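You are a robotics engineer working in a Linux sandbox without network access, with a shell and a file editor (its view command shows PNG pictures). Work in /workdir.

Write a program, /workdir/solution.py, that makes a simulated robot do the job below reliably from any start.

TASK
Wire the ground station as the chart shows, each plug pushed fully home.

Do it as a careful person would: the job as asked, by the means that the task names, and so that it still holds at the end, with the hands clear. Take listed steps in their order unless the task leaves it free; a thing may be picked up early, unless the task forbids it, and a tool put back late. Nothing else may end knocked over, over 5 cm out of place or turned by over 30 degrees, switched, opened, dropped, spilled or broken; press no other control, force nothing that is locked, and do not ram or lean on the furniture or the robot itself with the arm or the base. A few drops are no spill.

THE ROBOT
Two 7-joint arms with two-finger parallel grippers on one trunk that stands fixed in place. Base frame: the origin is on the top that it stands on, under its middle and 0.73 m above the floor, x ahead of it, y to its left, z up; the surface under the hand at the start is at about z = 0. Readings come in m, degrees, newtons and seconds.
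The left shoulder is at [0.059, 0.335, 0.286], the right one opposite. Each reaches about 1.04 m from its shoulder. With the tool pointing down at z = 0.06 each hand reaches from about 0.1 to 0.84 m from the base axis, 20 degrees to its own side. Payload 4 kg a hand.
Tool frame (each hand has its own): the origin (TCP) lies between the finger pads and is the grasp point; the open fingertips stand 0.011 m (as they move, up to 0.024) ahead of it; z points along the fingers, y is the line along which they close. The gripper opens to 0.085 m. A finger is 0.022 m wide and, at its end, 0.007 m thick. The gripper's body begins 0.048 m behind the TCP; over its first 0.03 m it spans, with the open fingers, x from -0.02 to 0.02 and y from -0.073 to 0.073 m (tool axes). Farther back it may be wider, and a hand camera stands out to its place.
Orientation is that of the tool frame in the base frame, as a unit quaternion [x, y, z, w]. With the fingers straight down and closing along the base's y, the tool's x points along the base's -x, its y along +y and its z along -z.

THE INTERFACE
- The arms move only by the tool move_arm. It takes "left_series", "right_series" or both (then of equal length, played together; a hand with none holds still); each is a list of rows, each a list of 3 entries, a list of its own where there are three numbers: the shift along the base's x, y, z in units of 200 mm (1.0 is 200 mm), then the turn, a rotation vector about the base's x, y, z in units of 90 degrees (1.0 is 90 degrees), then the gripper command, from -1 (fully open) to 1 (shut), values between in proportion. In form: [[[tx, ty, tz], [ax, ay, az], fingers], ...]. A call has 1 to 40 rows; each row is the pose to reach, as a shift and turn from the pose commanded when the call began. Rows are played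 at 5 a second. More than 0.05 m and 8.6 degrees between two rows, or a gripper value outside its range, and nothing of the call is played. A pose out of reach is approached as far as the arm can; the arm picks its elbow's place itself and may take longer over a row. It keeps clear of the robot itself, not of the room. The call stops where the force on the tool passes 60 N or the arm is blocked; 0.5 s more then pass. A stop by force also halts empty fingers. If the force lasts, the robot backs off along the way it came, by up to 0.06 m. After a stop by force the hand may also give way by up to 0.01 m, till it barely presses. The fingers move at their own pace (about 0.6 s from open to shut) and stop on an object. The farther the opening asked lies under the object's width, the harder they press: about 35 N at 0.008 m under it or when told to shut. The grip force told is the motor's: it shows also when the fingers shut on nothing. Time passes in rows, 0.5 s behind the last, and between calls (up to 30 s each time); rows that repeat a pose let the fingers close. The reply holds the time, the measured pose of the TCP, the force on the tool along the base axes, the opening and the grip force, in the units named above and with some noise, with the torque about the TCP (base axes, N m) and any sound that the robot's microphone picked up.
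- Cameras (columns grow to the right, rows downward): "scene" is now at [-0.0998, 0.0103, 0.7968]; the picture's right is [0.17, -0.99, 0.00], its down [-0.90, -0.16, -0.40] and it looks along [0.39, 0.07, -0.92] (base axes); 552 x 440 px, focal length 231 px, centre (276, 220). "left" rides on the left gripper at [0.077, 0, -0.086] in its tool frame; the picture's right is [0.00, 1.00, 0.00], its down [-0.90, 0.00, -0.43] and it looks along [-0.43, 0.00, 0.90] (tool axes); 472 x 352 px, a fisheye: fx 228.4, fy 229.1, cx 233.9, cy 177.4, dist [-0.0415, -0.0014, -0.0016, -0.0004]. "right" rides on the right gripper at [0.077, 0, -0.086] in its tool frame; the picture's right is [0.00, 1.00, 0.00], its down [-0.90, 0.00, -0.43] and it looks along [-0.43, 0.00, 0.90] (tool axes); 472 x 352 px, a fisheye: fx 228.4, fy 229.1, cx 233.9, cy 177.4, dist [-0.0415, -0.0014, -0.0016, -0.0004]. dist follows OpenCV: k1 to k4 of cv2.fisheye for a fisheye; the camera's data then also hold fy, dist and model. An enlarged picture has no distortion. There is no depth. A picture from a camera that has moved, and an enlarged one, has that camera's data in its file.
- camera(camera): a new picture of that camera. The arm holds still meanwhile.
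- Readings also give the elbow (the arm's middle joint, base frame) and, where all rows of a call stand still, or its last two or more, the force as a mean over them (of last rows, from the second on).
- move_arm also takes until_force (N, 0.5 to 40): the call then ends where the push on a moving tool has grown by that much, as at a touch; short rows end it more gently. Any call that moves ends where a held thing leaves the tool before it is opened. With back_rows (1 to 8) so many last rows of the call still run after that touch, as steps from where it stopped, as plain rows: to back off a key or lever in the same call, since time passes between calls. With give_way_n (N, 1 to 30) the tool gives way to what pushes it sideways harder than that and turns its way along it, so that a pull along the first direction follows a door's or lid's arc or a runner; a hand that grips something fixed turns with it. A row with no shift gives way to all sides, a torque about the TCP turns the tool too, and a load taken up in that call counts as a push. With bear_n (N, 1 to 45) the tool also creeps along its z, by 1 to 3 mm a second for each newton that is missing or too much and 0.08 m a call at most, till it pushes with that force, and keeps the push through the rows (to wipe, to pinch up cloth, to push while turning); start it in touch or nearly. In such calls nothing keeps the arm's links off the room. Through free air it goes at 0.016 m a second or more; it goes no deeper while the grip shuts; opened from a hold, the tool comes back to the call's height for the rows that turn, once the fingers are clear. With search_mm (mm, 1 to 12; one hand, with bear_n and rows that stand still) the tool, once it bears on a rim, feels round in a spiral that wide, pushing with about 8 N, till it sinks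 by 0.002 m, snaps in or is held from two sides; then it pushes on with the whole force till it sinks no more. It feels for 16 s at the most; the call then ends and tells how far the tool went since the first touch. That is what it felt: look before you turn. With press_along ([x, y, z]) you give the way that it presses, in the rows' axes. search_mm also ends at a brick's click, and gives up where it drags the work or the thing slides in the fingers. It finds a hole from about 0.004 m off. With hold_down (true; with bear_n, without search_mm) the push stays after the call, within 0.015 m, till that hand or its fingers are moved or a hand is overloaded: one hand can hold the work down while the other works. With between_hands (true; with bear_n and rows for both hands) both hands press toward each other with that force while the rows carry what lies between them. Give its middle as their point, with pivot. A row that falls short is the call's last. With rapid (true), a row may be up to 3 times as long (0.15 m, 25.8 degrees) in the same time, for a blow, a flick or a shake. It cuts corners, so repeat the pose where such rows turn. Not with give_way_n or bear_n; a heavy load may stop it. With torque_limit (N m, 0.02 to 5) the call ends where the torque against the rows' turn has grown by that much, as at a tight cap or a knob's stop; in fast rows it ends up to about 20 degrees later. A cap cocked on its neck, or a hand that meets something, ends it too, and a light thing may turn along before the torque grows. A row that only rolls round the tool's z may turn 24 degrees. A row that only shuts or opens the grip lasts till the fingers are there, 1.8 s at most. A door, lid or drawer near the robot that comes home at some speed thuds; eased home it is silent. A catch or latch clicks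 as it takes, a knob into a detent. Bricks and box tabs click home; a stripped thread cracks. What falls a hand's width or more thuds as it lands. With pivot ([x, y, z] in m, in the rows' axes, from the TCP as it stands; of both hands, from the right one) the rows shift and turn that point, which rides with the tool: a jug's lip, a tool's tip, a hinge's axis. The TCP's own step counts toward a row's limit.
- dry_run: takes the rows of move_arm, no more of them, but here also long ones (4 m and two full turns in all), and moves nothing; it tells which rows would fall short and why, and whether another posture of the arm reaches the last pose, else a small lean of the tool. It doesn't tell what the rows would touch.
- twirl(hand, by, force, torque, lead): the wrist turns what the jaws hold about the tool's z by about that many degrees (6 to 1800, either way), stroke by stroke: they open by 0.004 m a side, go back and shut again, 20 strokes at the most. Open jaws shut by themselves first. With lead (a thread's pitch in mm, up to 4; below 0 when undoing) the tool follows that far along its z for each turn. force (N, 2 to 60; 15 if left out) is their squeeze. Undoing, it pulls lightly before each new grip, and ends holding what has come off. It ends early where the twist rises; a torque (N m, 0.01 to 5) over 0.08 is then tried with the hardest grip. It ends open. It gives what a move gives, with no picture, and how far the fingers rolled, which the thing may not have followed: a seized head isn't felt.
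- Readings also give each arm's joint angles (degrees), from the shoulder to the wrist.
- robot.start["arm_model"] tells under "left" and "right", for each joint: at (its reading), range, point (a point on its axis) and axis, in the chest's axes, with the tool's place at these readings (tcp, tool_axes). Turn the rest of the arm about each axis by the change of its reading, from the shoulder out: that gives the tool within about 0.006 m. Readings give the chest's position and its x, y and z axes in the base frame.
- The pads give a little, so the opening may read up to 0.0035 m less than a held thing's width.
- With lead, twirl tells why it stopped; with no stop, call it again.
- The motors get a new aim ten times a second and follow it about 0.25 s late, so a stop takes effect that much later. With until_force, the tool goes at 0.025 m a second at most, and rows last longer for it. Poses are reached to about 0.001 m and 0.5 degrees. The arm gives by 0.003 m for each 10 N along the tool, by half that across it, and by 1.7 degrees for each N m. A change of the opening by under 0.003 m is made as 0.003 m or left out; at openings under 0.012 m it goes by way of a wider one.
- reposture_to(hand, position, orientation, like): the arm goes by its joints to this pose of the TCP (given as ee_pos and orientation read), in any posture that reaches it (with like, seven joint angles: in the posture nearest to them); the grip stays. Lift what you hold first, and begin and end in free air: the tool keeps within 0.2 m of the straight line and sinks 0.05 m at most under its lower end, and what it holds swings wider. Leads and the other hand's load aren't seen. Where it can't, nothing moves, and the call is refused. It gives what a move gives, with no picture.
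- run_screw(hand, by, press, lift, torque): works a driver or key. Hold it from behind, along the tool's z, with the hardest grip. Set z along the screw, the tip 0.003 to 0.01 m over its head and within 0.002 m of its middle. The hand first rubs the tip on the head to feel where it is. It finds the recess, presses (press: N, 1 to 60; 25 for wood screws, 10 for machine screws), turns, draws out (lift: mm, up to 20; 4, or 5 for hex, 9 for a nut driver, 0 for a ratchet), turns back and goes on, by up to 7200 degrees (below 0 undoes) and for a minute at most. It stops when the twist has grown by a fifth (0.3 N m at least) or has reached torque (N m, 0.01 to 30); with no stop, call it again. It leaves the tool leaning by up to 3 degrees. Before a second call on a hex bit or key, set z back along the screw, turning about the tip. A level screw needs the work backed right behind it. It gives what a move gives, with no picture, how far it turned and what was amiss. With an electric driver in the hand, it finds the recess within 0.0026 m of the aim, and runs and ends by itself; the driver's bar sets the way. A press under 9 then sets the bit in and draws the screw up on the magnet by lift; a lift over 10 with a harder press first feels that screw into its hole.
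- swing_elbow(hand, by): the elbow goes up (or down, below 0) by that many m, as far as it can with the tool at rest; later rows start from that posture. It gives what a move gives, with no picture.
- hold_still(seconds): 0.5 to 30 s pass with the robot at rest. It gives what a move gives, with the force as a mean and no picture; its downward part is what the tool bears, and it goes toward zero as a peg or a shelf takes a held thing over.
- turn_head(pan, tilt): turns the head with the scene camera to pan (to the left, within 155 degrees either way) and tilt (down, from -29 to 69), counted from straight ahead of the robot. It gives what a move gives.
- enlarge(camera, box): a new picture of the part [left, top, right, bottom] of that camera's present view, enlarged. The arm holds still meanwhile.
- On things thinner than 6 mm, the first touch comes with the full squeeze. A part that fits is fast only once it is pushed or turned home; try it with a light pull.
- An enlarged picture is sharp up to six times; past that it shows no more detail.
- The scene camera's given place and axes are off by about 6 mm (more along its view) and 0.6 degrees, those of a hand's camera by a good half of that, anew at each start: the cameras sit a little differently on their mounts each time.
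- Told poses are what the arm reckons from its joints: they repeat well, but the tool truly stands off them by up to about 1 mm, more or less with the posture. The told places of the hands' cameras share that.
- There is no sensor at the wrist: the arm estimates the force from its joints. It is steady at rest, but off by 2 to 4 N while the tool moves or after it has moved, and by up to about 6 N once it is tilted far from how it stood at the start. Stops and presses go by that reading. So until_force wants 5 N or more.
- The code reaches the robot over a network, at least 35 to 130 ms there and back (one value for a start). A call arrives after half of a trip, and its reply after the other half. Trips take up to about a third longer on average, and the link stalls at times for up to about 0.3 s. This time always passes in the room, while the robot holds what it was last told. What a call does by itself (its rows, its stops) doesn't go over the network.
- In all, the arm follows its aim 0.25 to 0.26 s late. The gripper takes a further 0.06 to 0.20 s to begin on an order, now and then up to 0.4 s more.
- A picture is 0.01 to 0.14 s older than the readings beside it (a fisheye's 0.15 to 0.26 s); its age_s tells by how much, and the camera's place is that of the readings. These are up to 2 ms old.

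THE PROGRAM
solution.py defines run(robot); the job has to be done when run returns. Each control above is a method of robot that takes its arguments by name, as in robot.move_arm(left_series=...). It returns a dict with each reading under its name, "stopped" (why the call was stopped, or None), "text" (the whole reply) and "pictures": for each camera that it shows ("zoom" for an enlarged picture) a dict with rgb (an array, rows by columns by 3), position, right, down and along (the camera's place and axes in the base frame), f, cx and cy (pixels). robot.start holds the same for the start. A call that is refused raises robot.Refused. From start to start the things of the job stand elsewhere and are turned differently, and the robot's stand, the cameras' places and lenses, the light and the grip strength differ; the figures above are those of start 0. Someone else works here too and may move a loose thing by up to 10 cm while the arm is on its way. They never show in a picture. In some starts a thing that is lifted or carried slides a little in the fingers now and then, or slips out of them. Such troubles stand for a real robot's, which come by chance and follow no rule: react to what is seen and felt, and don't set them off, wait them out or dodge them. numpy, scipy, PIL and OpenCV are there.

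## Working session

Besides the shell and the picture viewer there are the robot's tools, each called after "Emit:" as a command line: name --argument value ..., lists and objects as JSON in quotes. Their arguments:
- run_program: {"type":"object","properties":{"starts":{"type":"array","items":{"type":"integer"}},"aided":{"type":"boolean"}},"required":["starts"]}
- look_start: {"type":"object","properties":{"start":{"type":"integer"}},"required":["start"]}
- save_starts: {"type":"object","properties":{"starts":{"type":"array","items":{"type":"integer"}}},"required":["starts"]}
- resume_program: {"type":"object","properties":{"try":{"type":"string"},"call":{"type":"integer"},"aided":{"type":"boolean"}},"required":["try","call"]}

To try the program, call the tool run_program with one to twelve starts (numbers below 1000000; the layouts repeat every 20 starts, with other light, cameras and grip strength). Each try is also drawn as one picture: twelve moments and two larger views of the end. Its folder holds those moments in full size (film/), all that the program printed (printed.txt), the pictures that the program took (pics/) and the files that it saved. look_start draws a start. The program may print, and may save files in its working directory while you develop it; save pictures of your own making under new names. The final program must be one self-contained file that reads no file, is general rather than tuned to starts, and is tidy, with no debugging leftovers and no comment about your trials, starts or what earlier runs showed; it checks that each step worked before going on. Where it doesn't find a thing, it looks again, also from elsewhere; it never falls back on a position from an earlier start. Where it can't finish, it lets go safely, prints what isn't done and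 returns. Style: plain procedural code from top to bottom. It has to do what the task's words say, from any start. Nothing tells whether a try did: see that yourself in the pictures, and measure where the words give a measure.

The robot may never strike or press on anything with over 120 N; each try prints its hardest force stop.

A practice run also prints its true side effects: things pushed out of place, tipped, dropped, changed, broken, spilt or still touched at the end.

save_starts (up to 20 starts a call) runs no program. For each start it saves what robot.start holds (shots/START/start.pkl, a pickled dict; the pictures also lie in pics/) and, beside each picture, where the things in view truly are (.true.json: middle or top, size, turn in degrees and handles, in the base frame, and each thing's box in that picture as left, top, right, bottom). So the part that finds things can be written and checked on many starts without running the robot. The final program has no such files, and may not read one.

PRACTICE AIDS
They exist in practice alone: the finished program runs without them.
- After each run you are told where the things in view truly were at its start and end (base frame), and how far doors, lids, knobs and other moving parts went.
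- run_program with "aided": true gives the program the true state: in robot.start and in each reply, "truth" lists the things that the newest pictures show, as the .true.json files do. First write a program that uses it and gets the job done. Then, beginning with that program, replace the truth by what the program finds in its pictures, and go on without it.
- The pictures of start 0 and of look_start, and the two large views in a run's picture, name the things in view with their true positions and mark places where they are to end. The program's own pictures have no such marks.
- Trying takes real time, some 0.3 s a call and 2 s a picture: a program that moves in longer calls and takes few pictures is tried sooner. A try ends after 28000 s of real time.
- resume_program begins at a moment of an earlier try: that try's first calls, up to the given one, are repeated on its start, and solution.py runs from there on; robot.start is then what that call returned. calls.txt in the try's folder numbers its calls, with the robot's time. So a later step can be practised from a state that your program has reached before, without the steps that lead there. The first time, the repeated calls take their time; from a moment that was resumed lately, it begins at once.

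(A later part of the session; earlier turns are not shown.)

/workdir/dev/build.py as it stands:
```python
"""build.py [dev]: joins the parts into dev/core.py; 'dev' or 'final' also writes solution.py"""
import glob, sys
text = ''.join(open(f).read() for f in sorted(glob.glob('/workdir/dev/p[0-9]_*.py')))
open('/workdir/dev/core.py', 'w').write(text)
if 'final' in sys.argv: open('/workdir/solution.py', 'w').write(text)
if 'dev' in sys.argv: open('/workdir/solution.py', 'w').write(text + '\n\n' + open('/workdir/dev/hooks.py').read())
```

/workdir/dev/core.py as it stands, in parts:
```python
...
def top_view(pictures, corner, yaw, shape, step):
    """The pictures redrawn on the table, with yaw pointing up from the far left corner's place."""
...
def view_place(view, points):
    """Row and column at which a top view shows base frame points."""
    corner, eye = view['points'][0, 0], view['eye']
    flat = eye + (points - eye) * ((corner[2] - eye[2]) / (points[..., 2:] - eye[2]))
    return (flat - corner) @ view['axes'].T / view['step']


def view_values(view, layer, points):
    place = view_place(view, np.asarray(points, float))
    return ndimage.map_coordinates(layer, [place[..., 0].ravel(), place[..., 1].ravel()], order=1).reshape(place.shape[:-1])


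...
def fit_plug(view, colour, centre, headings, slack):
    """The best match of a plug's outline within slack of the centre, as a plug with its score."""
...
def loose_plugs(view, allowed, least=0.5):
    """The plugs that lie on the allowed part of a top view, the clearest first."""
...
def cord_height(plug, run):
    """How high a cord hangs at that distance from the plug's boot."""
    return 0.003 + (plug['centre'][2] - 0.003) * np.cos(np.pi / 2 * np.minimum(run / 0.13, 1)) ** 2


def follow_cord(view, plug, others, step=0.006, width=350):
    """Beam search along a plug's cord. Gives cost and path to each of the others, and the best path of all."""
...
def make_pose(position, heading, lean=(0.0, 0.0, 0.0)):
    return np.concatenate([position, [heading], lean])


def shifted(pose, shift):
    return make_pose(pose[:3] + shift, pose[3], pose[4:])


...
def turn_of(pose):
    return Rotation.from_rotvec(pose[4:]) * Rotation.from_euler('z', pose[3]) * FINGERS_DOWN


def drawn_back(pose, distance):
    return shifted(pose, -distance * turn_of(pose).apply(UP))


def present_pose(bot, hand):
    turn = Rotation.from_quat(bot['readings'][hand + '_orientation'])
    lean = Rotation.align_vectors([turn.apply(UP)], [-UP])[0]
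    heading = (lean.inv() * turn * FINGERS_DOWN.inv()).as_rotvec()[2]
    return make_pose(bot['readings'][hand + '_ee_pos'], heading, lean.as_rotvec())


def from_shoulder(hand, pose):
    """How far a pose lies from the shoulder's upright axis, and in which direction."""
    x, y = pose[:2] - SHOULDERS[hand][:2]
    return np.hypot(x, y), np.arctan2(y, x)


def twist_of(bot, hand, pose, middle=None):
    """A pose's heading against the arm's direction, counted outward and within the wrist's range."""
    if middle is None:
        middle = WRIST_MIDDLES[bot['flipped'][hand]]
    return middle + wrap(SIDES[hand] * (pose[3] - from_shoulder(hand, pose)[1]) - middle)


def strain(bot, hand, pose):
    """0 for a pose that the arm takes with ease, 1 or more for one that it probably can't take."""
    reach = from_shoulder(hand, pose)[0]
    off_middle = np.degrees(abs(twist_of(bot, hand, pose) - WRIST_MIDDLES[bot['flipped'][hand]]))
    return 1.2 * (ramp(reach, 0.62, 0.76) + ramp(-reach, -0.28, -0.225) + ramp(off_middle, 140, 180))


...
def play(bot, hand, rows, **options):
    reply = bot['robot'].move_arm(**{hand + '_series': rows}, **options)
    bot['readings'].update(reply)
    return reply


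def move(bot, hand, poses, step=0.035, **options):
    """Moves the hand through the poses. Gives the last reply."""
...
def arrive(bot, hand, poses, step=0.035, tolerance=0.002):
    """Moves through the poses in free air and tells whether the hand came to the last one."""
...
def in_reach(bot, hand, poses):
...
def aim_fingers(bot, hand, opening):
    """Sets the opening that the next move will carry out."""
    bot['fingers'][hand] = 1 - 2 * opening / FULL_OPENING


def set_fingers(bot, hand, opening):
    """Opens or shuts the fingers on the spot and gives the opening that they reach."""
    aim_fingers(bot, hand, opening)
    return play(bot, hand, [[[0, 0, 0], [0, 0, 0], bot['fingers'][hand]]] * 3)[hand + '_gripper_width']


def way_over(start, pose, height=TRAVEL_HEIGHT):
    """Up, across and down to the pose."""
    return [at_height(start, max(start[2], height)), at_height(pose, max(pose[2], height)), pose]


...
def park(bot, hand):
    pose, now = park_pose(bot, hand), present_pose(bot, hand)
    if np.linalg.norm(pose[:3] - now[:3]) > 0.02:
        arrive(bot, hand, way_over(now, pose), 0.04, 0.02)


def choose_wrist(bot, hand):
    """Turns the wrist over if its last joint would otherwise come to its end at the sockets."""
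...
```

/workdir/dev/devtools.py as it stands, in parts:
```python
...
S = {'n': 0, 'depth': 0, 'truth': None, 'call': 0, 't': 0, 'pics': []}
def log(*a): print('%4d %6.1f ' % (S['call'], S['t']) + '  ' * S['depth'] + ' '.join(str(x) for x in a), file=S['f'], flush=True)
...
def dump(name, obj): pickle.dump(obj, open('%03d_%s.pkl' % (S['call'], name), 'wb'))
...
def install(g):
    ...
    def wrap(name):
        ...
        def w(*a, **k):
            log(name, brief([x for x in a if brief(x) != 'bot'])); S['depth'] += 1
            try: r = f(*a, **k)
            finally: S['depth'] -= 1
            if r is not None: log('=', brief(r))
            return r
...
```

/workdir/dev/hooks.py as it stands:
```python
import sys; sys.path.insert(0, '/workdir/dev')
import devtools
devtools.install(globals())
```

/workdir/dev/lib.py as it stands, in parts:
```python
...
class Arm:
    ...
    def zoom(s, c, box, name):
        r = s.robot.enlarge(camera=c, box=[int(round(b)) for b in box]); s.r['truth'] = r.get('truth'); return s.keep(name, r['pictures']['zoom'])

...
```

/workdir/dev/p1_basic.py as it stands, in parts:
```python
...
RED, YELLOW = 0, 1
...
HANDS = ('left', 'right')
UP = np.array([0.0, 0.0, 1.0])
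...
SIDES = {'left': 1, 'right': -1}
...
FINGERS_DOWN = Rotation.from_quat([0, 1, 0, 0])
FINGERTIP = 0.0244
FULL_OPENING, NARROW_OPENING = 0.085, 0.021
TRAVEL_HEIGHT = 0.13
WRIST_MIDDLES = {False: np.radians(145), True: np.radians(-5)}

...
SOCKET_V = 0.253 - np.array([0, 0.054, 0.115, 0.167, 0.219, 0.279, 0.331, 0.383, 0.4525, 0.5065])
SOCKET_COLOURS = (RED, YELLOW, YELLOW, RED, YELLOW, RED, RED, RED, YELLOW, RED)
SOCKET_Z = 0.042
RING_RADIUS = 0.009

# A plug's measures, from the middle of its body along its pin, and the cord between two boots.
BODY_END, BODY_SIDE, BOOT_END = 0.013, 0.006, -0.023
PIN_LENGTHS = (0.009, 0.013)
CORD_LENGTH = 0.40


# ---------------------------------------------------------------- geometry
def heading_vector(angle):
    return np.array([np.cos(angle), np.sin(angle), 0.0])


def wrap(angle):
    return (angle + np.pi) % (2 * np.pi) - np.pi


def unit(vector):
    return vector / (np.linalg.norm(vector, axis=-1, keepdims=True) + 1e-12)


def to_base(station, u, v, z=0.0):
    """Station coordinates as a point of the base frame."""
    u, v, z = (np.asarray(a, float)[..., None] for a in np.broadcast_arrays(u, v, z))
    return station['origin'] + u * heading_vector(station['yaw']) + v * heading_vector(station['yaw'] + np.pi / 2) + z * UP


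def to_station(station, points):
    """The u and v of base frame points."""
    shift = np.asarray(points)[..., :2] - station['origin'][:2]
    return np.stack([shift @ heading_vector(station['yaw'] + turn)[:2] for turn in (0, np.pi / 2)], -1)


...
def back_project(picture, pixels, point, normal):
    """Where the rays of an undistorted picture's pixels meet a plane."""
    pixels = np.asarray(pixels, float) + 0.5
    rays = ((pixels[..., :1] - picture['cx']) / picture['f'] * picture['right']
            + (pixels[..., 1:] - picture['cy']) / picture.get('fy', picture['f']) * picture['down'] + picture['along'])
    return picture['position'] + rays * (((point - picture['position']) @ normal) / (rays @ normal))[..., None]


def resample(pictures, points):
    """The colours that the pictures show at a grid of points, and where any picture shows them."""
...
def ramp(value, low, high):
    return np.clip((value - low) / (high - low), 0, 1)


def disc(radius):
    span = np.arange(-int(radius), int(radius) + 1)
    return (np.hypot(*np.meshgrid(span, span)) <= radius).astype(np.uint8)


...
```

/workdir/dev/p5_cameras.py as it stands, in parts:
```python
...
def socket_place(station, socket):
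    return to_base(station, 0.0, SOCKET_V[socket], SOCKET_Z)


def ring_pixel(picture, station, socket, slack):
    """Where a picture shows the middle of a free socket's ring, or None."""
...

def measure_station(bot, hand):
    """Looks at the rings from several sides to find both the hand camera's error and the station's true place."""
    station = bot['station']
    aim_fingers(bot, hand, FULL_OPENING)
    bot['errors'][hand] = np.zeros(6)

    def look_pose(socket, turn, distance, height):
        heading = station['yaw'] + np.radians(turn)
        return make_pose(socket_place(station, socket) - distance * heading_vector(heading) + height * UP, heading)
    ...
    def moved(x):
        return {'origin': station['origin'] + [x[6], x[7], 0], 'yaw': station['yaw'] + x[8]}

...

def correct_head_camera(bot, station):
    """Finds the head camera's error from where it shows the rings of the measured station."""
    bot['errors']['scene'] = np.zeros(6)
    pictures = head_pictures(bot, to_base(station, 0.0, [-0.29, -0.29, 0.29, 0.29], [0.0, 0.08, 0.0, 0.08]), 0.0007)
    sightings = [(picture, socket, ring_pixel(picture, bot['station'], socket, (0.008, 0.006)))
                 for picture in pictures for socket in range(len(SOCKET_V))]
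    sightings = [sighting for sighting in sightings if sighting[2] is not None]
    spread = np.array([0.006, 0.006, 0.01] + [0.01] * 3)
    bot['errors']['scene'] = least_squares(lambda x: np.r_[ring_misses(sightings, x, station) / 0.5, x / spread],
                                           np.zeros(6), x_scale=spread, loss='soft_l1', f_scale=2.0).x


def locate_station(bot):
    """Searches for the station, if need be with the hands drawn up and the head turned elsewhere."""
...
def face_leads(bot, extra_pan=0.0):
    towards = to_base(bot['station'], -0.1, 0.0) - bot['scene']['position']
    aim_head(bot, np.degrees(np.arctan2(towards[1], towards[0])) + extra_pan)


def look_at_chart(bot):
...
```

View /workdir/tmp/a.png

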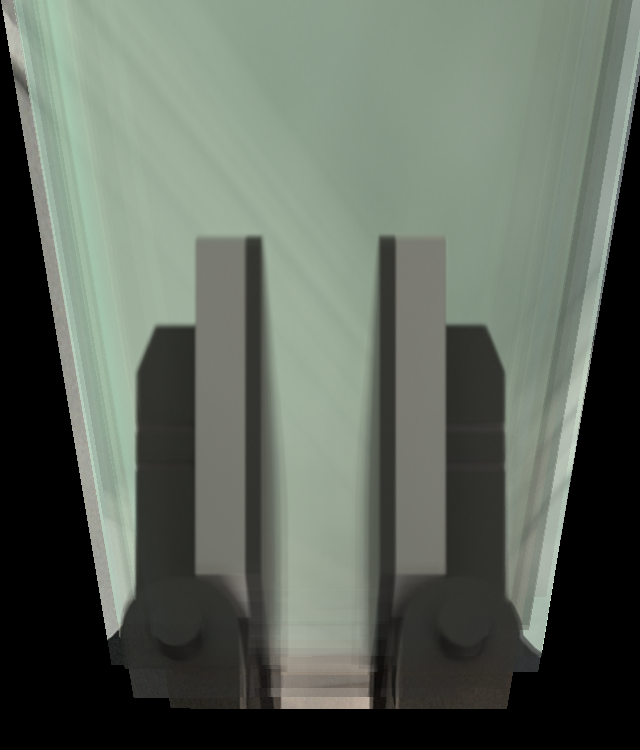

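```bash
cd /workdir && python - <<'E'
s=open('dev/p5_cameras.py').read()
a=s.index('def measure_station'); b=s.index('def correct_head_camera')
s=s[:a]+'''def correct_hand_camera(bot, hand):
    """Finds where a hand camera truly sits from how it shows the edges of its own fingers."""
    bot['errors'][hand] = np.zeros(6)
    set_fingers(bot, hand, 0.012)
    now, step = present_pose(bot, hand), 0.0002
    turn = turn_of(now)
    picture = hand_picture(bot, hand, now[:3] + turn.apply([FINGER_SIDE, 0, 0.002]), 0.024)
    z, y = np.meshgrid(np.arange(-0.03, 0.045, step), np.arange(-0.034, 0.034, step), indexing='ij')
    rgb, seen = resample([picture], now[:3] + np.stack([0 * y + FINGER_SIDE, y, z], -1) @ turn.as_matrix().T)
    light, inside = cv2.GaussianBlur(np.log(rgb + 12), (0, 0), 1.0), cv2.erode(seen.astype(np.uint8), disc(4))
    steps_z = inside * np.abs(np.tanh(12 * np.gradient(light, axis=0))).mean(-1)
    steps_y = inside * np.tanh(12 * np.gradient(light, axis=1)).mean(-1)
    long_edges = np.array([(side * at, t, side * sign) for side in (1, -1)
                           for at, low, high, sign in FINGER_LONG_EDGES for t in np.linspace(low, high, 8)]).T
    cross_edges = np.array([(side * t, at, 1) for side in (1, -1)
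                            for at, low, high in FINGER_CROSS_EDGES for t in np.linspace(low, high, 5)]).T
    best = np.array([1.0, 0.0, 0.0])
    for spans, counts in (((0.16, 0.012, 0.02), (17, 61, 101)), ((0.03, 0.0005, 0.0008), (31, 21, 33))):
        grid = np.meshgrid(*(b + np.linspace(-s, s, n) for b, s, n in zip(best, spans, counts)), indexing='ij')
        scale, dy, dz = (g[..., None] for g in grid)
        scores = sum((sign * ndimage.map_coordinates(layer, [(scale * ez + dz - z[0, 0]) / step, (scale * ey + dy - y[0, 0]) / step],
                                                     order=1)).mean(-1)
                     for layer, (ey, ez, sign) in ((steps_y, long_edges), (steps_z, cross_edges)))
        best = np.array([g.flat[scores.argmax()] for g in grid])
    told = turn.inv().apply(picture['position'] - now[:3])
    shift = turn.apply([FINGER_SIDE, 0, 0] - (np.r_[FINGER_SIDE, best[1:]] - told) / best[0] - told)
    bot['errors'][hand][:3] = [shift @ picture[name] for name in ('right', 'down', 'along')]
    return scores.max() > 1.0


def measure_station(bot, hand):
    """The station's place as that hand finds it from close looks at the rings, or None."""
    station = bot['station']
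    poses = [make_pose(to_base(station, -0.07, v, 0.085), station['yaw']) for v in SOCKET_V]
    easy = [k for k, pose in enumerate(poses) if strain(bot, hand, pose) < 0.5][::SIDES[hand]]
    aim_fingers(bot, hand, FULL_OPENING)
    points = {}
    for group in np.array_split(easy, 3):
        for socket in sorted(group, key=lambda k: -abs(k - np.mean(easy))):
            way = way_over(present_pose(bot, hand), poses[socket], 0.1)
            if in_reach(bot, hand, way) and arrive(bot, hand, way):
                picture = hand_picture(bot, hand, socket_place(station, socket), 0.04)
                pixel = ring_pixel(picture, station, socket, (0.024, 0.02))
                if pixel is not None:
                    points[socket] = back_project(picture, pixel, SOCKET_Z * UP, UP)
                    break
    aim_fingers(bot, hand, NARROW_OPENING)
    park(bot, hand)
    return fit_station(list(points.values()), list(points)) if len(points) > 1 else None


'''+s[b:]
open('dev/p5_cameras.py','w').write(s)
s=open('dev/p1_basic.py').read()
s=s.replace("FINGERTIP = 0.0244\n",'''FINGERTIP, FINGER_SIDE = 0.0244, 0.011
# The fingers' edges on the camera's side at an opening of 0.012: y, span in z, outward change of light; z, span in y.
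FINGER_LONG_EDGES = ((0.0075, -0.011, 0.02, 1), (0.0126, -0.011, 0.01, -1), (0.0184, -0.01, 0.006, 1))
FINGER_CROSS_EDGES = ((0.0214, 0.0063, 0.012), (-0.0124, 0.008, 0.012), (0.0124, 0.013, 0.016))
''')
open('dev/p1_basic.py','w').write(s)
E
cat > dev/p6_survey.py <<'E'


# ---------------------------------------------------------------- what lies where
# A lead is a dict of its ends (one or two plugs) and the path of its cord from the first end's boot.

def seated_plugs(view, station):
    plugs = []
    for socket, colour in enumerate(SOCKET_COLOURS):
        home = to_base(station, -BODY_END, SOCKET_V[socket], SOCKET_Z)
        plug = fit_plug(view, colour, home, [station['yaw']], 0.007)
        if plug['score'] > 0.45:
            plugs.append(dict(plug, socket=socket, gap=-BODY_END - to_station(station, plug['centre'])[0]))
    return plugs


def same_plug(plug, other):
    if plug['socket'] is not None or other['socket'] is not None:
        return plug['socket'] == other['socket']
    return (plug['colour'] == other['colour'] and np.linalg.norm(plug['centre'] - other['centre']) < 0.012
            and abs(wrap(plug['heading'] - other['heading'])) < 0.5)


def partial_pairings(items):
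    """Every way to group some of the items in twos."""
    if len(items) < 2:
        yield []
        return
    yield from partial_pairings(items[1:])
    for k in range(1, len(items)):
        for rest in partial_pairings(items[1:k] + items[k + 1:]):
            yield [(items[0], items[k])] + rest


def join_plugs(view, plugs, earlier):
    """Sorts the plugs of one colour into leads by their cords and by what was known of those that have not moved."""
    traces = [follow_cord(view, plug, plugs) for plug in plugs]
    was_in = [next((k for k, lead in enumerate(earlier) if any(same_plug(plug, end) for end in lead['ends'])), None)
              for plug in plugs]
    costs = {}
    for i, j in itertools.combinations(range(len(plugs)), 2):
        both_ways = sorted((traces[i][0][j][0], traces[j][0][i][0]))
        costs[i, j] = min(np.mean(both_ways), both_ways[0] + 4)
        if None not in (was_in[i], was_in[j]) and len(earlier[was_in[i]]['ends']) + len(earlier[was_in[j]]['ends']) > 2:
            costs[i, j] += -4 if was_in[i] == was_in[j] else 4
    worth = [20 if plug['socket'] is not None else 8 + 12 * ramp(plug['score'], 0.45, 0.7) for plug in plugs]
    count = SOCKET_COLOURS.count(plugs[0]['colour']) // 2
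    pairs = min((pairs for pairs in partial_pairings(list(range(len(plugs)))) if len(pairs) <= count),
                key=lambda pairs: sum(costs[i, j] - worth[i] - worth[j] for i, j in pairs))
    leads = []
    for pair in pairs:
        i, j = pair if traces[pair[0]][0][pair[1]][0] < traces[pair[1]][0][pair[0]][0] else pair[::-1]
        path = traces[i][0][j][1]
        path[:, 2] = np.maximum(path[:, 2], cord_height(plugs[j], np.linspace(CORD_LENGTH, 0, len(path))))
        leads.append({'ends': [plugs[i], plugs[j]], 'path': path, 'cost': costs[pair]})
    for k in sorted(set(range(len(plugs))) - set(sum(pairs, ())), key=lambda k: -worth[k]):
        if plugs[k]['socket'] is not None or len(leads) < count:
            leads.append({'ends': [plugs[k]], 'path': traces[k][1], 'cost': worth[k]})
    return leads


def look_at_leads(bot):
    """With the hands out of the way, finds the plugs, in sockets or loose, and which belong together."""
    for hand in HANDS:
        park(bot, hand)
    station = bot['station']
    corners = to_base(station, [0.05, 0.05, -0.38, -0.38], [0.42, -0.46, 0.42, -0.46])
    view = top_view(head_pictures(bot, corners, 0.0009), to_base(station, 0.1, 0.44, 0.004), station['yaw'], (520, 940), 0.001)
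    u, v = np.moveaxis(to_station(station, view['points']), -1, 0)
    bulky = cv2.morphologyEx((view['maps'].max(0) > 0.3).astype(np.uint8), cv2.MORPH_OPEN, disc(16))
    view['bulky'] = cv2.dilate(bulky, disc(12)) > 0
    on_table = ((u < -0.003) | (np.abs(v) > STATION_HALF)) & ~view['bulky']
    seated = seated_plugs(view, station)
    loose = [plug for plug in loose_plugs(view, on_table, 0.45)
             if all(np.linalg.norm(view_place(view, plug['centre']) - view_place(view, other['centre'])) > 14
                    or plug['colour'] != other['colour'] for other in seated)]
    leads = []
    for colour in (RED, YELLOW):
        plugs = [plug for plug in seated + loose if plug['colour'] == colour][:SOCKET_COLOURS.count(colour) + 2]
        if plugs:
            leads += join_plugs(view, plugs, bot['leads'])
    bot['view'], bot['leads'] = view, leads


def path_from(lead, plug):
    return lead['path'] if lead['ends'][0] is plug else lead['path'][::-1]


def other_end(lead, plug):
    return next((end for end in lead['ends'] if end is not plug), None)
E
cat > dev/p7_plan.py <<'E'


# ---------------------------------------------------------------- choosing how to take hold
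# Obstacles are rows of x, y, z and radius. A grasp holds the plug's body or, if it names a run, its cord.

def balls(points, radius):
    points = np.reshape(points, (-1, 3))
    return np.column_stack([points, np.full(len(points), radius)])


def plug_balls(plug):
    axis = heading_vector(plug['heading'])
    return np.vstack([balls(plug['centre'] + np.outer(along, axis), radius) for along, radius in (
        (np.linspace(-0.007, 0.007, 4), BODY_SIDE), ([-0.015, -0.02], 0.004), ([0.016, 0.02, 0.024], 0.002))])


def fixed_obstacles(bot, sockets=()):
    """The station, plugs in the given sockets and bulky things on the table."""
    station, view = bot['station'], bot['view']
    v = np.arange(-STATION_HALF, STATION_HALF, 0.005)
    rows = [(-0.003, 0.003), (0, 0.025), (0, 0.05), (0, STATION_TOP), (0.015, STATION_TOP)] + [(0.03, z) for z in (0.08, 0.1, 0.12, 0.15)]
    points = [to_base(station, u, v, z) for u, z in rows]
    points += [to_base(station, np.arange(0, 0.1, 0.005), end, z) for end in v[[0, -1]] for z in (0.02, STATION_TOP)]
    points += [view['points'][::8, ::8][view['bulky'][::8, ::8]] + 0.03 * UP]
    plugs = [balls(to_base(station, np.arange(-0.05, 0, 0.006), SOCKET_V[socket], SOCKET_Z), BODY_SIDE) for socket in sockets]
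    return np.vstack([balls(np.vstack(points), 0.003)] + plugs)


def lead_obstacles(bot, lead, plug):
    """All plugs and cords but this plug and its own stretch of cord. A cord that may lie on the plug is raised."""
    found = []
    for other in bot['leads']:
        path = other['path'] if other is not lead else path_from(lead, plug)[30:]
        path = ndimage.zoom(path, (2, 1), order=1) if len(path) > 1 else path
        path[:, 2] -= 0.001
        along, across, _ = Rotation.from_euler('z', -plug['heading']).apply(path - plug['centre']).T
        crossing = (np.abs(along + 0.003) < 0.018) & (np.abs(across) < 0.004)
        if crossing.any() and view_values(bot['view'], bot['view']['maps'][other['ends'][0]['colour']], path[crossing]).max() > 0.5:
            path[:, 2] = np.maximum(path[:, 2], 0.014 - 0.2 * np.hypot(along, across))
        found += [balls(path, 0.002)] + [plug_balls(end) for end in other['ends'] if end is not plug]
    return np.vstack(found)


def clearance(pose, opening, obstacles):
    """How far the gripper at that pose stays from the obstacles."""
    x, y, z = turn_of(pose).inv().apply(obstacles[:, :3] - pose[:3]).T
    above_tip = FINGERTIP - z
    heights = [0.0, 0.008, 0.016, 0.038, 0.051, 0.072, 0.095]
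    wide = np.interp(above_tip, heights, np.r_[opening / 2 + np.array([0.007, 0.007, 0.013, 0.016, 0.032]), 0.058, 0.066])
    ahead = np.interp(above_tip, heights, [0.011, 0.011, 0.014, 0.014, 0.02, 0.022, 0.055])
    behind = np.interp(above_tip, heights, [0.011, 0.011, 0.014, 0.014, 0.02, 0.04, 0.1])
    gaps = np.max([np.abs(y) - wide, x - behind, -x - ahead, -above_tip], 0)
    return np.min(gaps - obstacles[:, 3])


def grasp_pose(grasp):
    """The fingertips' middle comes over the grasp's point at the grasp's height."""
    pose = make_pose(grasp['point'] * [1, 1, 0] + grasp['tips'] * UP, grasp['heading'], grasp['lean'])
    return drawn_back(pose, FINGERTIP - 0.0013 * bool(np.any(grasp['lean'])))


def body_grasp(plug, tips, opening=NARROW_OPENING):
    return {'point': plug['centre'] - GRASP_BACK * heading_vector(plug['heading']), 'heading': plug['heading'],
            'tips': plug['centre'][2] - BODY_SIDE + tips, 'lean': np.zeros(3), 'opening': opening, 'run': None, 'cost': 0.0}


def upright_grasps(plug):
    """The grasps from which a plug can go straight into a socket."""
    return [dict(body_grasp(plug, tips, opening), cost=cost) for tips, opening, cost in (
        (0.0018, NARROW_OPENING, 0.0), (0.0045, NARROW_OPENING, 0.1), (0.0045, 0.017, 0.3))]


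def shifting_grasps(bot, lead, plug):
    """The grasps by which a plug can be moved on the table: leaning away from the station, or by its cord."""
    upright = upright_grasps(plug)
    path = path_from(lead, plug)
    for k in range(3, min(len(path) - 8, 40), 2):
        towards = path[k - 1] - path[k + 1]
        upright.append({'point': path[k], 'heading': np.arctan2(towards[1], towards[0]), 'tips': 0.0008, 'lean': np.zeros(3),
                        'opening': 0.014, 'run': 0.006 * k, 'cost': 0.5 + 0.04 * k})
    grasps = list(upright)
    side = heading_vector(bot['station']['yaw'] + np.pi / 2)
    for grasp in upright[:1] + upright[2:6]:
        for lean in np.radians([7, 13, 19, 25, 30]):
            across = abs(np.sin(grasp['heading'] - bot['station']['yaw']))
            rise = np.sin(lean) * (across * (grasp['opening'] / 2 + 0.005) + (1 - across) * FINGER_SIDE)
            if grasp['run'] is None or lean < 0.25:
                grasps.append(dict(grasp, lean=-lean * side, tips=max(grasp['tips'], 0.001 + rise), cost=grasp['cost'] + 0.2 + 1.2 * lean))
    return grasps + [dict(grasp, heading=grasp['heading'] + np.pi, cost=grasp['cost'] + 0.3) for grasp in grasps]


def rated_grasps(bot, plug, grasps, fixed, loose):
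    """The grasps with room for the gripper, for either hand, each with its cost, the best first."""
    rated = []
    for grasp in grasps:
        pose = grasp_pose(grasp)
        room = clearance(pose, grasp['opening'], loose)
        if clearance(pose, grasp['opening'], fixed) > 0 and room > -0.002:
            for hand in bot['stations']:
                failed = sum(hand == earlier['hand'] and np.linalg.norm(grasp_pose(earlier) - pose) < 0.012 for earlier in bot['failed'])
                cost = grasp['cost'] + 1.5 * ramp(-room, -0.0004, 0.002) + strain(bot, hand, pose) + 0.8 * failed
                if strain(bot, hand, pose) < 1.1:
                    rated.append(dict(grasp, hand=hand, cost=cost))
    return sorted(rated, key=lambda grasp: grasp['cost'])


def socket_pose(bot, hand, socket, gap, hold):
    """The pose that brings a held plug's body to that gap before the socket."""
    station = bot['stations'][hand]
    pose = make_pose(np.zeros(3), station['yaw'], hold['lean'] * heading_vector(station['yaw'] + np.pi / 2))
    return shifted(pose, to_base(station, -gap, SOCKET_V[socket], SOCKET_Z) - turn_of(pose).apply(hold['nose']))


def hold_of(grasp, plug):
    """Where the grasp leaves the body's front end in the tool frame."""
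    pose = grasp_pose(grasp)
    return {'nose': turn_of(pose).inv().apply(plug['centre'] + BODY_END * heading_vector(plug['heading']) - pose[:3]), 'lean': 0.0}


# ---------------------------------------------------------------- choosing the next step
# A step takes a plug by a grasp and either puts it into a socket or sets it down at a pose.

def plugging_steps(bot, lead, plug, socket):
    if plug['socket'] is not None:
        grasps = [dict(body_grasp(plug, 0.0018), hand=hand) for hand in bot['stations']]
    else:
        grasps = rated_grasps(bot, plug, upright_grasps(plug), fixed_obstacles(bot), lead_obstacles(bot, lead, plug))
    steps = []
    for grasp in grasps:
        effort = strain(bot, grasp['hand'], socket_pose(bot, grasp['hand'], socket, 0.0, hold_of(grasp, plug)))
        turn = abs(np.diff([twist_of(bot, grasp['hand'], make_pose(place, heading)) - SIDES[grasp['hand']] * -from_shoulder(grasp['hand'], place)[1]
                            for place, heading in ((plug['centre'], plug['heading']), (socket_place(bot['station'], socket), bot['station']['yaw']))])[0])
        if effort < 1.1:
            steps.append({'lead': lead, 'plug': plug, 'grasp': grasp, 'socket': socket,
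                          'cost': grasp['cost'] + effort + 0.8 * ramp(turn, 2.8, 4.2)})
    return sorted(steps, key=lambda step: step['cost'])


def resting_cost(bot, lead, plug, centre, heading, fixed, loose):
    """How ill a place on the table suits a plug that is to be picked up from there."""
    u, v = to_station(bot['station'], centre)
    other = other_end(lead, plug)
    taut = 0.0 if other is None else ramp(np.linalg.norm(centre - other['centre']), 0.41, 0.47)
    if u > -0.05 or u < -0.3 or abs(v + 0.015) > 0.335 or (taut > 0.2 and other['socket'] is not None):
        return np.inf
    pose = grasp_pose(body_grasp({'centre': centre, 'heading': heading}, 0.0018))
    return (2 * ramp(-clearance(pose, NARROW_OPENING, fixed), -0.015, 0.005) + ramp(-clearance(pose, NARROW_OPENING, loose), -0.02, 0.0)
            + min(strain(bot, hand, pose) for hand in bot['stations']) + 0.5 * taut + ramp(abs(v + 0.015), 0.28, 0.335))


def shifting_steps(bot, lead, plug):
    """Ways to bring a plug to a place where it can be taken from straight above."""
    loose, filled = lead_obstacles(bot, lead, plug), fixed_obstacles(bot, range(len(SOCKET_V)))
    if plug['socket'] is None:
        grasps = rated_grasps(bot, plug, shifting_grasps(bot, lead, plug), fixed_obstacles(bot), loose)
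    else:
        grasps = [dict(body_grasp(plug, 0.0018), hand=hand) for hand in bot['stations']]
    places = []
    for du, dv, turn in itertools.product(np.arange(-0.16, 0.161, 0.02), np.arange(-0.16, 0.161, 0.02), (0, -0.7, 0.7)):
        shift = to_base(bot['station'], du, dv) - bot['station']['origin'] + (BODY_SIDE - plug['centre'][2]) * UP
        if 0.035 < np.hypot(du, dv) < 0.17:
            cost = resting_cost(bot, lead, plug, plug['centre'] + shift, plug['heading'] + turn, filled, loose)
            places.append((cost + 5 * np.hypot(du, dv) + 0.5 * abs(turn), shift, turn))
    places.sort(key=lambda place: place[0])
    steps = []
    for grasp in grasps[:12]:
        far_back = grasp['run'] is not None and grasp['run'] > 0.045
        pull = unit(grasp['point'] - plug['centre'])
        for cost, shift, turn in places:
            target = grasp_pose(dict(grasp, point=grasp['point'] + shift, heading=grasp['heading'] + turn, tips=grasp['tips'] + shift[2]))
            suits = (turn == 0 or not (far_back or np.any(grasp['lean']))) and (not far_back or unit(shift) @ pull > 0.6)
            if np.isfinite(cost) and suits and strain(bot, grasp['hand'], target) < 0.8 and clearance(target, grasp['opening'], filled) > 0:
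                steps.append({'lead': lead, 'plug': plug, 'grasp': grasp, 'socket': None, 'target': target, 'cost': grasp['cost'] + cost})
                break
    return sorted(steps, key=lambda step: step['cost'])


def loop_of(station, pair):
    """About where a lead will lie once it joins the two sockets."""
    left, right = SOCKET_V[list(pair)]
    angle = np.linspace(0, np.pi, 40)
    depth = np.interp(abs(left - right), [0.06, 0.17, 0.33], [0.17, 0.15, 0.09])
    return to_base(station, -0.036 - depth * np.sin(angle) ** 0.7, (left + right) / 2 + (left - right) / 2 * np.cos(angle))


def opening_steps(bot, lead, pair):
    """The steps that begin a loose lead, dearer if its loop would come to lie on other plugs."""
    station = bot['station']
    ends = sorted(lead['ends'], key=lambda end: -to_station(station, end['centre'])[1])
    sockets = pair if len(ends) == 2 else [pair[int(to_station(station, ends[0]['centre'] - lead['path'][-1] + station['origin'])[1] < 0)]]
    others = [end['centre'] for other in bot['leads'] if other is not lead for end in other['ends'] if end['socket'] is None]
    nearness = [np.linalg.norm(loop_of(station, pair)[:, :2] - centre[:2], axis=1).min() for centre in others]
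    cost = 0.5 * np.sum(1 - ramp(np.array(nearness), 0.02, 0.06)) - 8 * to_station(station, lead['path'])[:, 0].mean() + 2 * (len(ends) < 2)
    options = [plugging_steps(bot, lead, end, socket) for end, socket in zip(ends, sockets)]
    cost += 0.5 * sum(not steps for steps in options)
    return [dict(step, cost=step['cost'] + cost + 3 * np.linalg.norm(step['plug']['centre'] - socket_place(station, step['socket'])))
            for steps in options for step in steps]


def is_cramped(bot, plug):
    """Whether the station, with its sockets filled, would leave no room to take the plug from straight above."""
    return clearance(grasp_pose(body_grasp(plug, 0.0018)), NARROW_OPENING, fixed_obstacles(bot, range(len(SOCKET_V)))) < 0


def sockets_of(lead):
    return tuple(sorted(end['socket'] for end in lead['ends'] if end['socket'] is not None))


def possible_steps(bot):
    """The steps worth taking, the most pressing first."""
    partner = {a: b for pair in bot['pairs'] for a, b in (pair, pair[::-1])}
    taken = {socket for lead in bot['leads'] for socket in sockets_of(lead)}
    for lead in bot['leads']:
        for plug in lead['ends']:
            if plug['socket'] is not None and plug['socket'] not in bot['home']:
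                yield from plugging_steps(bot, lead, plug, plug['socket'])
    for lead in bot['leads']:
        sockets = sockets_of(lead)
        if len(sockets) == 1 and partner[sockets[0]] not in taken and len(lead['ends']) == 2:
            plug = next(end for end in lead['ends'] if end['socket'] is None)
            steps = plugging_steps(bot, lead, plug, partner[sockets[0]])
            yield from (step for step in steps if step['cost'] < 1.5)
            yield from shifting_steps(bot, lead, plug)
            yield from steps
    loose = [lead for lead in bot['leads'] if not sockets_of(lead)]
    free = [pair for pair in bot['pairs'] if not taken & set(pair)]
    cramped = [(lead, plug) for lead in loose for plug in lead['ends'] if is_cramped(bot, plug)]
    for lead, plug in sorted(cramped, key=lambda item: to_station(bot['station'], item[1]['centre'])[0]):
        yield from shifting_steps(bot, lead, plug)
    steps = [step for lead in loose for pair in free if SOCKET_COLOURS[pair[0]] == lead['ends'][0]['colour']
             for step in opening_steps(bot, lead, pair)]
    yield from sorted(steps, key=lambda step: step['cost'])
    yield from sorted((step for lead in loose for plug in lead['ends'] for step in shifting_steps(bot, lead, plug)),
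                      key=lambda step: step['cost'])


def step_poses(bot, step):
    """The poses of a step from the hand's present place to the end."""
    grasp, hand = step['grasp'], step['grasp']['hand']
    pose = grasp_pose(grasp)
    way = way_over(present_pose(bot, hand), drawn_back(pose, HOVER)) + [pose, drawn_back(pose, 0.02)]
    if step['socket'] is None:
        return way + [step['target']]
    before, home = (socket_pose(bot, hand, step['socket'], gap, hold_of(grasp, step['plug'])) for gap in (0.03, -0.005))
    return way + way_over(pose, before, CARRY_HEIGHT) + [home]


def next_step(bot):
    for step in itertools.islice(possible_steps(bot), 60):
        if in_reach(bot, step['grasp']['hand'], step_poses(bot, step)):
            return step
    return None
E
cat > dev/p8_act.py <<'E'


# ---------------------------------------------------------------- taking, shifting and plugging in

def close_view(bot, hand, point, heading):
    """A top view of the point's surroundings from the hand camera."""
    picture = hand_picture(bot, hand, point, 0.045)
    corner = point + 0.06 * (heading_vector(heading) + heading_vector(heading + np.pi / 2))
    return top_view([picture], corner, heading, (300, 300), 0.0004)


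def sight_plug(bot, hand, plug):
    """The plug as the hand camera finds it near its expected place, or None."""
    view = close_view(bot, hand, plug['centre'], plug['heading'])
    seen = fit_plug(view, plug['colour'], plug['centre'], plug['heading'] + np.radians(np.arange(-12, 13, 4)), 0.01)
    seen = fit_plug(view, plug['colour'], seen['centre'], seen['heading'] + np.radians(np.arange(-3, 3.1, 1)), 0.002)
    return dict(seen, socket=plug['socket']) if seen['score'] > 0.45 else None


def sight_grasp(bot, step):
    """Corrects the step's grasp by the hand camera. Tells whether the lead still lies there."""
    grasp, plug = step['grasp'], step['plug']
    if grasp['run'] is None:
        seen = sight_plug(bot, grasp['hand'], plug)
        if seen is not None:
            turn = wrap(seen['heading'] - plug['heading'])
            grasp.update(point=seen['centre'] - GRASP_BACK * heading_vector(seen['heading']), heading=grasp['heading'] + turn)
            plug.update(centre=seen['centre'], heading=seen['heading'])
        return seen is not None
    view = close_view(bot, grasp['hand'], grasp['point'], grasp['heading'])
    offsets = np.arange(-0.005, 0.0051, 0.0005)
    middles = grasp['point'] + np.outer(offsets, heading_vector(grasp['heading'] + np.pi / 2))
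    points = middles[:, None] + np.outer(np.linspace(-0.008, 0.008, 9), heading_vector(grasp['heading']))
    tint = ndimage.gaussian_filter1d(view_values(view, view['maps'][plug['colour']], points).mean(1), 2)
    grasp['point'] = middles[tint.argmax()]
    return tint.max() > 0.5


def let_go(bot, hand, opening=NARROW_OPENING):
    """Opens the fingers and draws them off what they held."""
    set_fingers(bot, hand, opening)
    return arrive(bot, hand, [drawn_back(present_pose(bot, hand), HOVER)], 0.02, 0.004)


def take(bot, step):
    """Comes over the grasp, looks again, goes down and shuts. Tells whether the fingers hold what they should."""
    grasp, hand = step['grasp'], step['grasp']['hand']
    aim_fingers(bot, hand, grasp['opening'])
    if not arrive(bot, hand, way_over(present_pose(bot, hand), drawn_back(grasp_pose(grasp), HOVER))) or not sight_grasp(bot, step):
        return False
    pose = grasp_pose(grasp)
    if not arrive(bot, hand, [drawn_back(pose, 0.016)], 0.02, 0.001):
        return False
    move(bot, hand, [pose], 0.004, until_force=8)
    if present_pose(bot, hand)[2] < pose[2] + 0.003:
        width = set_fingers(bot, hand, 0.0)
        if 0.0095 < width < 0.0145 if grasp['run'] is None else width < 0.006:
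            return True
    let_go(bot, hand, grasp['opening'])
    return False


def shift(bot, step):
    """Carries what is held a little above the table to the step's target and sets it down."""
    hand, target = step['grasp']['hand'], step['target']
    way = [drawn_back(present_pose(bot, hand), 0.018), drawn_back(target, 0.018)]
    carried = arrive(bot, hand, way, 0.015, 0.004)
    if carried:
        move(bot, hand, [drawn_back(target, 0.002)], 0.004, until_force=8)
    let_go(bot, hand, step['grasp']['opening'] + 0.004)
    return carried


def pin_depth(bot, hand, socket, hold):
    """How far the held plug's pin reaches past the socket's face."""
    now = present_pose(bot, hand)
    return to_station(bot['stations'][hand], now[:3] + turn_of(now).apply(hold['nose']))[0] + PIN_LENGTHS[SOCKET_COLOURS[socket]]


def snapped(reply):
    return 'snap' in str(reply.get('heard'))


def push_home(bot, hand, socket, hold):
    """Pushes the plug in from just before its socket. Tells whether it snapped home."""
    ahead = heading_vector(bot['stations'][hand]['yaw'])
    beyond = socket_pose(bot, hand, socket, -0.007, hold)
    if snapped(move(bot, hand, [beyond], 0.003, until_force=7)):
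        return True
    if pin_depth(bot, hand, socket, hold) > 0.003:
        return snapped(move(bot, hand, [shifted(present_pose(bot, hand), 0.014 * ahead)], 0.002, until_force=20))
    still = [[[0, 0, 0], [0, 0, 0], bot['fingers'][hand]]] * 3
    return snapped(play(bot, hand, still, bear_n=20, search_mm=5, press_along=ahead.tolist()))


def see_hold(bot, hand, colour, hold):
    now = present_pose(bot, hand)
    picture = hand_picture(bot, hand, now[:3] + turn_of(now).apply([-0.002, 0, 0.02]), 0.026)
    return hold


def plug_in(bot, step):
    """Carries the held plug to the step's socket and pushes it home."""
    hand, socket, plug = step['grasp']['hand'], step['socket'], step['plug']
    hold = hold_of(step['grasp'], plug)
    home = False
    if plug['socket'] == socket:
        home = push_home(bot, hand, socket, hold)
    elif arrive(bot, hand, way_over(present_pose(bot, hand), socket_pose(bot, hand, socket, 0.035, hold), CARRY_HEIGHT), 0.03):
        hold = see_hold(bot, hand, plug['colour'], hold)
        if arrive(bot, hand, [socket_pose(bot, hand, socket, PIN_LENGTHS[plug['colour']] + 0.005, hold)], 0.01, 0.0007):
            home = push_home(bot, hand, socket, hold)
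    let_go(bot, hand)
    plug.update(socket=socket, centre=to_base(bot['stations'][hand], -BODY_END, SOCKET_V[socket], SOCKET_Z), heading=bot['station']['yaw'])
    sight_plug(bot, hand, plug)
    if home:
        bot['home'].add(socket)
    return home
E
cat > dev/p9_main.py <<'E'


# ---------------------------------------------------------------- the job

def get_ready(bot):
    """Finds the station, reads the chart and sets the cameras right. Gives what is amiss, or None."""
    bot['station'] = locate_station(bot)
    if bot['station'] is None:
        return 'The station was not found.'
    for hand in HANDS:
        choose_wrist(bot, hand)
        park(bot, hand)
    bot['pairs'] = look_at_chart(bot)
    if bot['pairs'] is None:
        return 'The chart could not be read.'
    face_leads(bot)
    for hand in HANDS:
        station = measure_station(bot, hand) if correct_hand_camera(bot, hand) else None
        if station is not None:
            bot['stations'][hand] = station
    if not bot['stations']:
        return 'Neither hand camera found the sockets.'
    station = next(iter(bot['stations'].values()))
    correct_head_camera(bot, station)
    bot['station'] = station
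    return None


def missing_pairs(bot):
    wired = [sockets_of(lead) for lead in bot['leads']]
    return [pair for pair in bot['pairs'] if pair not in wired or not set(pair) <= bot['home']]


def wire_up(bot):
    for _ in range(30):
        look_at_leads(bot)
        bot['home'] &= {socket for lead in bot['leads'] for socket in sockets_of(lead)}
        if not missing_pairs(bot):
            return
        step = next_step(bot)
        if step is None:
            return
        if not (take(bot, step) and (shift(bot, step) if step['socket'] is None else plug_in(bot, step))):
            bot['failed'].append(step['grasp'])


def run(robot):
    bot = {'robot': robot, 'readings': dict(robot.start), 'fingers': dict.fromkeys(HANDS, -1.0),
           'flipped': {hand: robot.start[hand + '_joint angles'][5] < 0 for hand in HANDS},
           'errors': {camera: np.zeros(6) for camera in HANDS + ('scene',)},
           'stations': {}, 'leads': [], 'home': set(), 'failed': []}
    amiss = get_ready(bot)
    if amiss:
        print(amiss, 'Nothing is wired.')
        return
    wire_up(bot)
    print('Not wired:', missing_pairs(bot))
E
python - <<'E'
s=open('/workdir/dev/p1_basic.py').read()
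s=s.replace("TRAVEL_HEIGHT = 0.13\n","TRAVEL_HEIGHT, CARRY_HEIGHT, HOVER = 0.13, 0.105, 0.055\n").replace("RING_RADIUS = 0.009\n","RING_RADIUS = 0.009\nSTATION_HALF, STATION_TOP = 0.3, 0.072\n").replace("CORD_LENGTH = 0.40\n","CORD_LENGTH = 0.40\nGRASP_BACK = 0.005\n")
open('/workdir/dev/p1_basic.py','w').write(s)
E
cat > dev/devextra.py <<'E'
import numpy as np, cv2, time
LOGGED = 'locate_station choose_wrist look_at_chart measure_station correct_hand_camera take shift plug_in push_home sight_plug see_hold'.split()
def patch(g, S, log, dump):
    def truth_plugs():
        out = []
        for t in S['truth'] or []:
            if 'plug' in t['name']: out.append((t['name'][0], np.array(t['centre']), t.get('tilt')))
        return out
    def near(p):
        T = truth_plugs()
        return min(T, key=lambda t: np.linalg.norm(t[1] - p)) if T else None
    def tag(bot, p):
        uv = g['to_station'](bot['station'], p['centre'])
        return ('S%d(%.1f,%.2f)' % (p['socket'], 1000 * p.get('gap', 0), p['score']) if p['socket'] is not None else
                '(%d,%d,%d;%.2f)' % (*(uv * 1000), np.degrees(g['wrap'](p['heading'] - bot['station']['yaw'])), p['score']))
    look = g['look_at_leads']
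    def look_at_leads(bot, *a):
        t = time.time(); look(bot, *a); v = bot['view']
        im = np.clip(v['rgb'] * 110 / np.median(v['rgb'][..., 1]), 0, 255).astype(np.uint8)[..., ::-1].copy()
        px = lambda q: np.round(g['view_place'](v, q)[..., ::-1]).astype(np.int32)
        for k, lead in enumerate(bot['leads']):
            c = [(255, 255, 255), (255, 255, 0), (255, 0, 255), (0, 0, 0), (255, 120, 0), (0, 255, 0), (0, 255, 0)][k % 7]
            for q in px(lead['path']): cv2.circle(im, tuple(q), 1, c, -1)
            for p in lead['ends']: cv2.arrowedLine(im, tuple(px(p['centre'])), tuple(px(p['centre'] + 0.03 * g['heading_vector'](p['heading']))), c)
        cv2.putText(im, str(S['call']), (5, 25), 0, 0.8, (255, 255, 255), 2)
        cv2.imwrite('%03d_look.png' % S['call'], im)
        dump('look', {'pictures': S['last'], 'station': bot['station'], 'stations': bot['stations'], 'truth': S['truth'], 'leads': bot['leads'], 'flipped': bot['flipped'], 'home': set(bot['home'])})
        log('LOOK', ' | '.join('RY'[l['ends'][0]['colour']] + ' ' + ' '.join(tag(bot, p) for p in l['ends']) + ' c%.0f' % l['cost'] for l in bot['leads']), '%.0fs' % (time.time() - t))
    g['look_at_leads'] = look_at_leads
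    hp = g['head_pictures']
    def head_pictures(*a): S['last'] = hp(*a); return S['last']
    g['head_pictures'] = head_pictures
    ns = g['next_step']
    def next_step(bot):
        t = time.time(); s = ns(bot)
        if s:
            G = s['grasp']
            log('STEP', 'RY'[s['plug']['colour']], tag(bot, s['plug']), G['hand'], 'tips %.1f open %.0f lean %.0f run %s' % (G['tips'] * 1000, G['opening'] * 1000, np.degrees(np.linalg.norm(G['lean'])), G['run']),
                'to', s['socket'] if s['socket'] is not None else (g['to_station'](bot['station'], s['target'][:3]) * 1000).round(), 'cost %.2f %.1fs' % (s['cost'], time.time() - t))
        else: log('STEP none')
        return s
    g['next_step'] = next_step
    hpic = g['hand_picture']
    def hand_picture(bot, hand, point, radius):
        p = hpic(bot, hand, point, radius); now = g['present_pose'](bot, hand); t = near(point)
        dump('hand', {'picture': p, 'pose': now, 'point': point, 'radius': radius, 'truth': t, 'w': bot['readings'][hand + '_gripper_width'], 'station': bot['stations'].get(hand)})
        if t and np.linalg.norm(t[1] - point) < 0.03: log('true', t[1], t[2], 'in tool', (g['turn_of'](now).inv().apply(t[1] - now[:3]) * 1000).round(1))
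        return p
    g['hand_picture'] = hand_picture
    fs = g['fit_station']
    def fit_station(points, sockets):
        r = fs(points, sockets)
        if len(points) < 5: log('rings', list(map(int, sockets)), ((g['to_station'](r, np.array(points)) - np.c_[0 * np.array(sockets), g['SOCKET_V'][sockets]]) * 1000).round(1).tolist())
        return r
    g['fit_station'] = fit_station
E
sed -i "s/log(name, brief(\[x for x in a if brief(x) != 'bot'\]))/log(name, brief([x for x in a if not isinstance(x, dict)]))/" dev/devtools.py
python dev/build.py dev
```

```text
(no output)
```

Emit:
run_program --starts '[0]' --aided true

```text
start 0: the program ran to its end; ended at 608 s after 358 calls; force stops 0; side effects: none; picture: runs/013_start0/film.png
truly, at the start (base frame, m): power lead middle [0.204, 0.091, 0.003]; power plug middle [0.19, 0.311, 0.006], turned -36.0 degrees; power plug middle [0.218, -0.13, 0.006], turned -29.0 degrees; video lead middle [0.243, -0.014, 0.003]; video plug middle [0.212, 0.207, 0.006], turned 70.0 degrees; video plug middle [0.234, -0.236, 0.006], turned 14.0 degrees; power lead middle [0.312, -0.092, 0.004]; power plug middle [0.341, 0.127, 0.006], turned 29.0 degrees; power plug middle [0.285, -0.311, 0.006], turned -130.0 degrees; video lead middle [0.32, 0.031, 0.003]; video plug middle [0.297, 0.253, 0.006], turned -71.0 degrees; video plug middle [0.362, -0.188, 0.006], turned -39.0 degrees; power lead middle [0.379, 0.077, 0.003]; power plug middle [0.357, 0.298, 0.006], turned -63.0 degrees; power plug middle [0.401, -0.143, 0.006], turned -45.0 degrees; wiring chart middle [0.643, 0.008, 0.133], turned -89.0 degrees
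truly, at the end (base frame, m): power lead middle [0.357, -0.135, 0.021]; power plug middle [0.46, -0.017, 0.043], turned 165.0 degrees; power plug middle [0.46, -0.245, 0.042], turned -81.0 degrees; video lead middle [0.355, 0.204, 0.022]; video plug middle [0.462, 0.208, 0.042], turned -101.0 degrees; video plug middle [0.462, 0.147, 0.042], turned 95.0 degrees; power lead middle [0.388, 0.092, 0.022]; power plug middle [0.46, 0.262, 0.042], turned -156.0 degrees; power plug middle [0.46, -0.069, 0.042], turned 17.0 degrees; video lead middle [0.358, -0.076, 0.019]; video plug middle [0.461, 0.043, 0.042], turned -12.0 degrees; video plug middle [0.463, -0.191, 0.042], turned -123.0 degrees; power lead middle [0.375, -0.003, 0.019]; power plug middle [0.46, 0.095, 0.042], turned -74.0 degrees; power plug middle [0.46, -0.121, 0.042], turned -93.0 degrees; scrap tray middle [0.388, -0.46, 0.012], turned -90.0 degrees
Not wired: []
```

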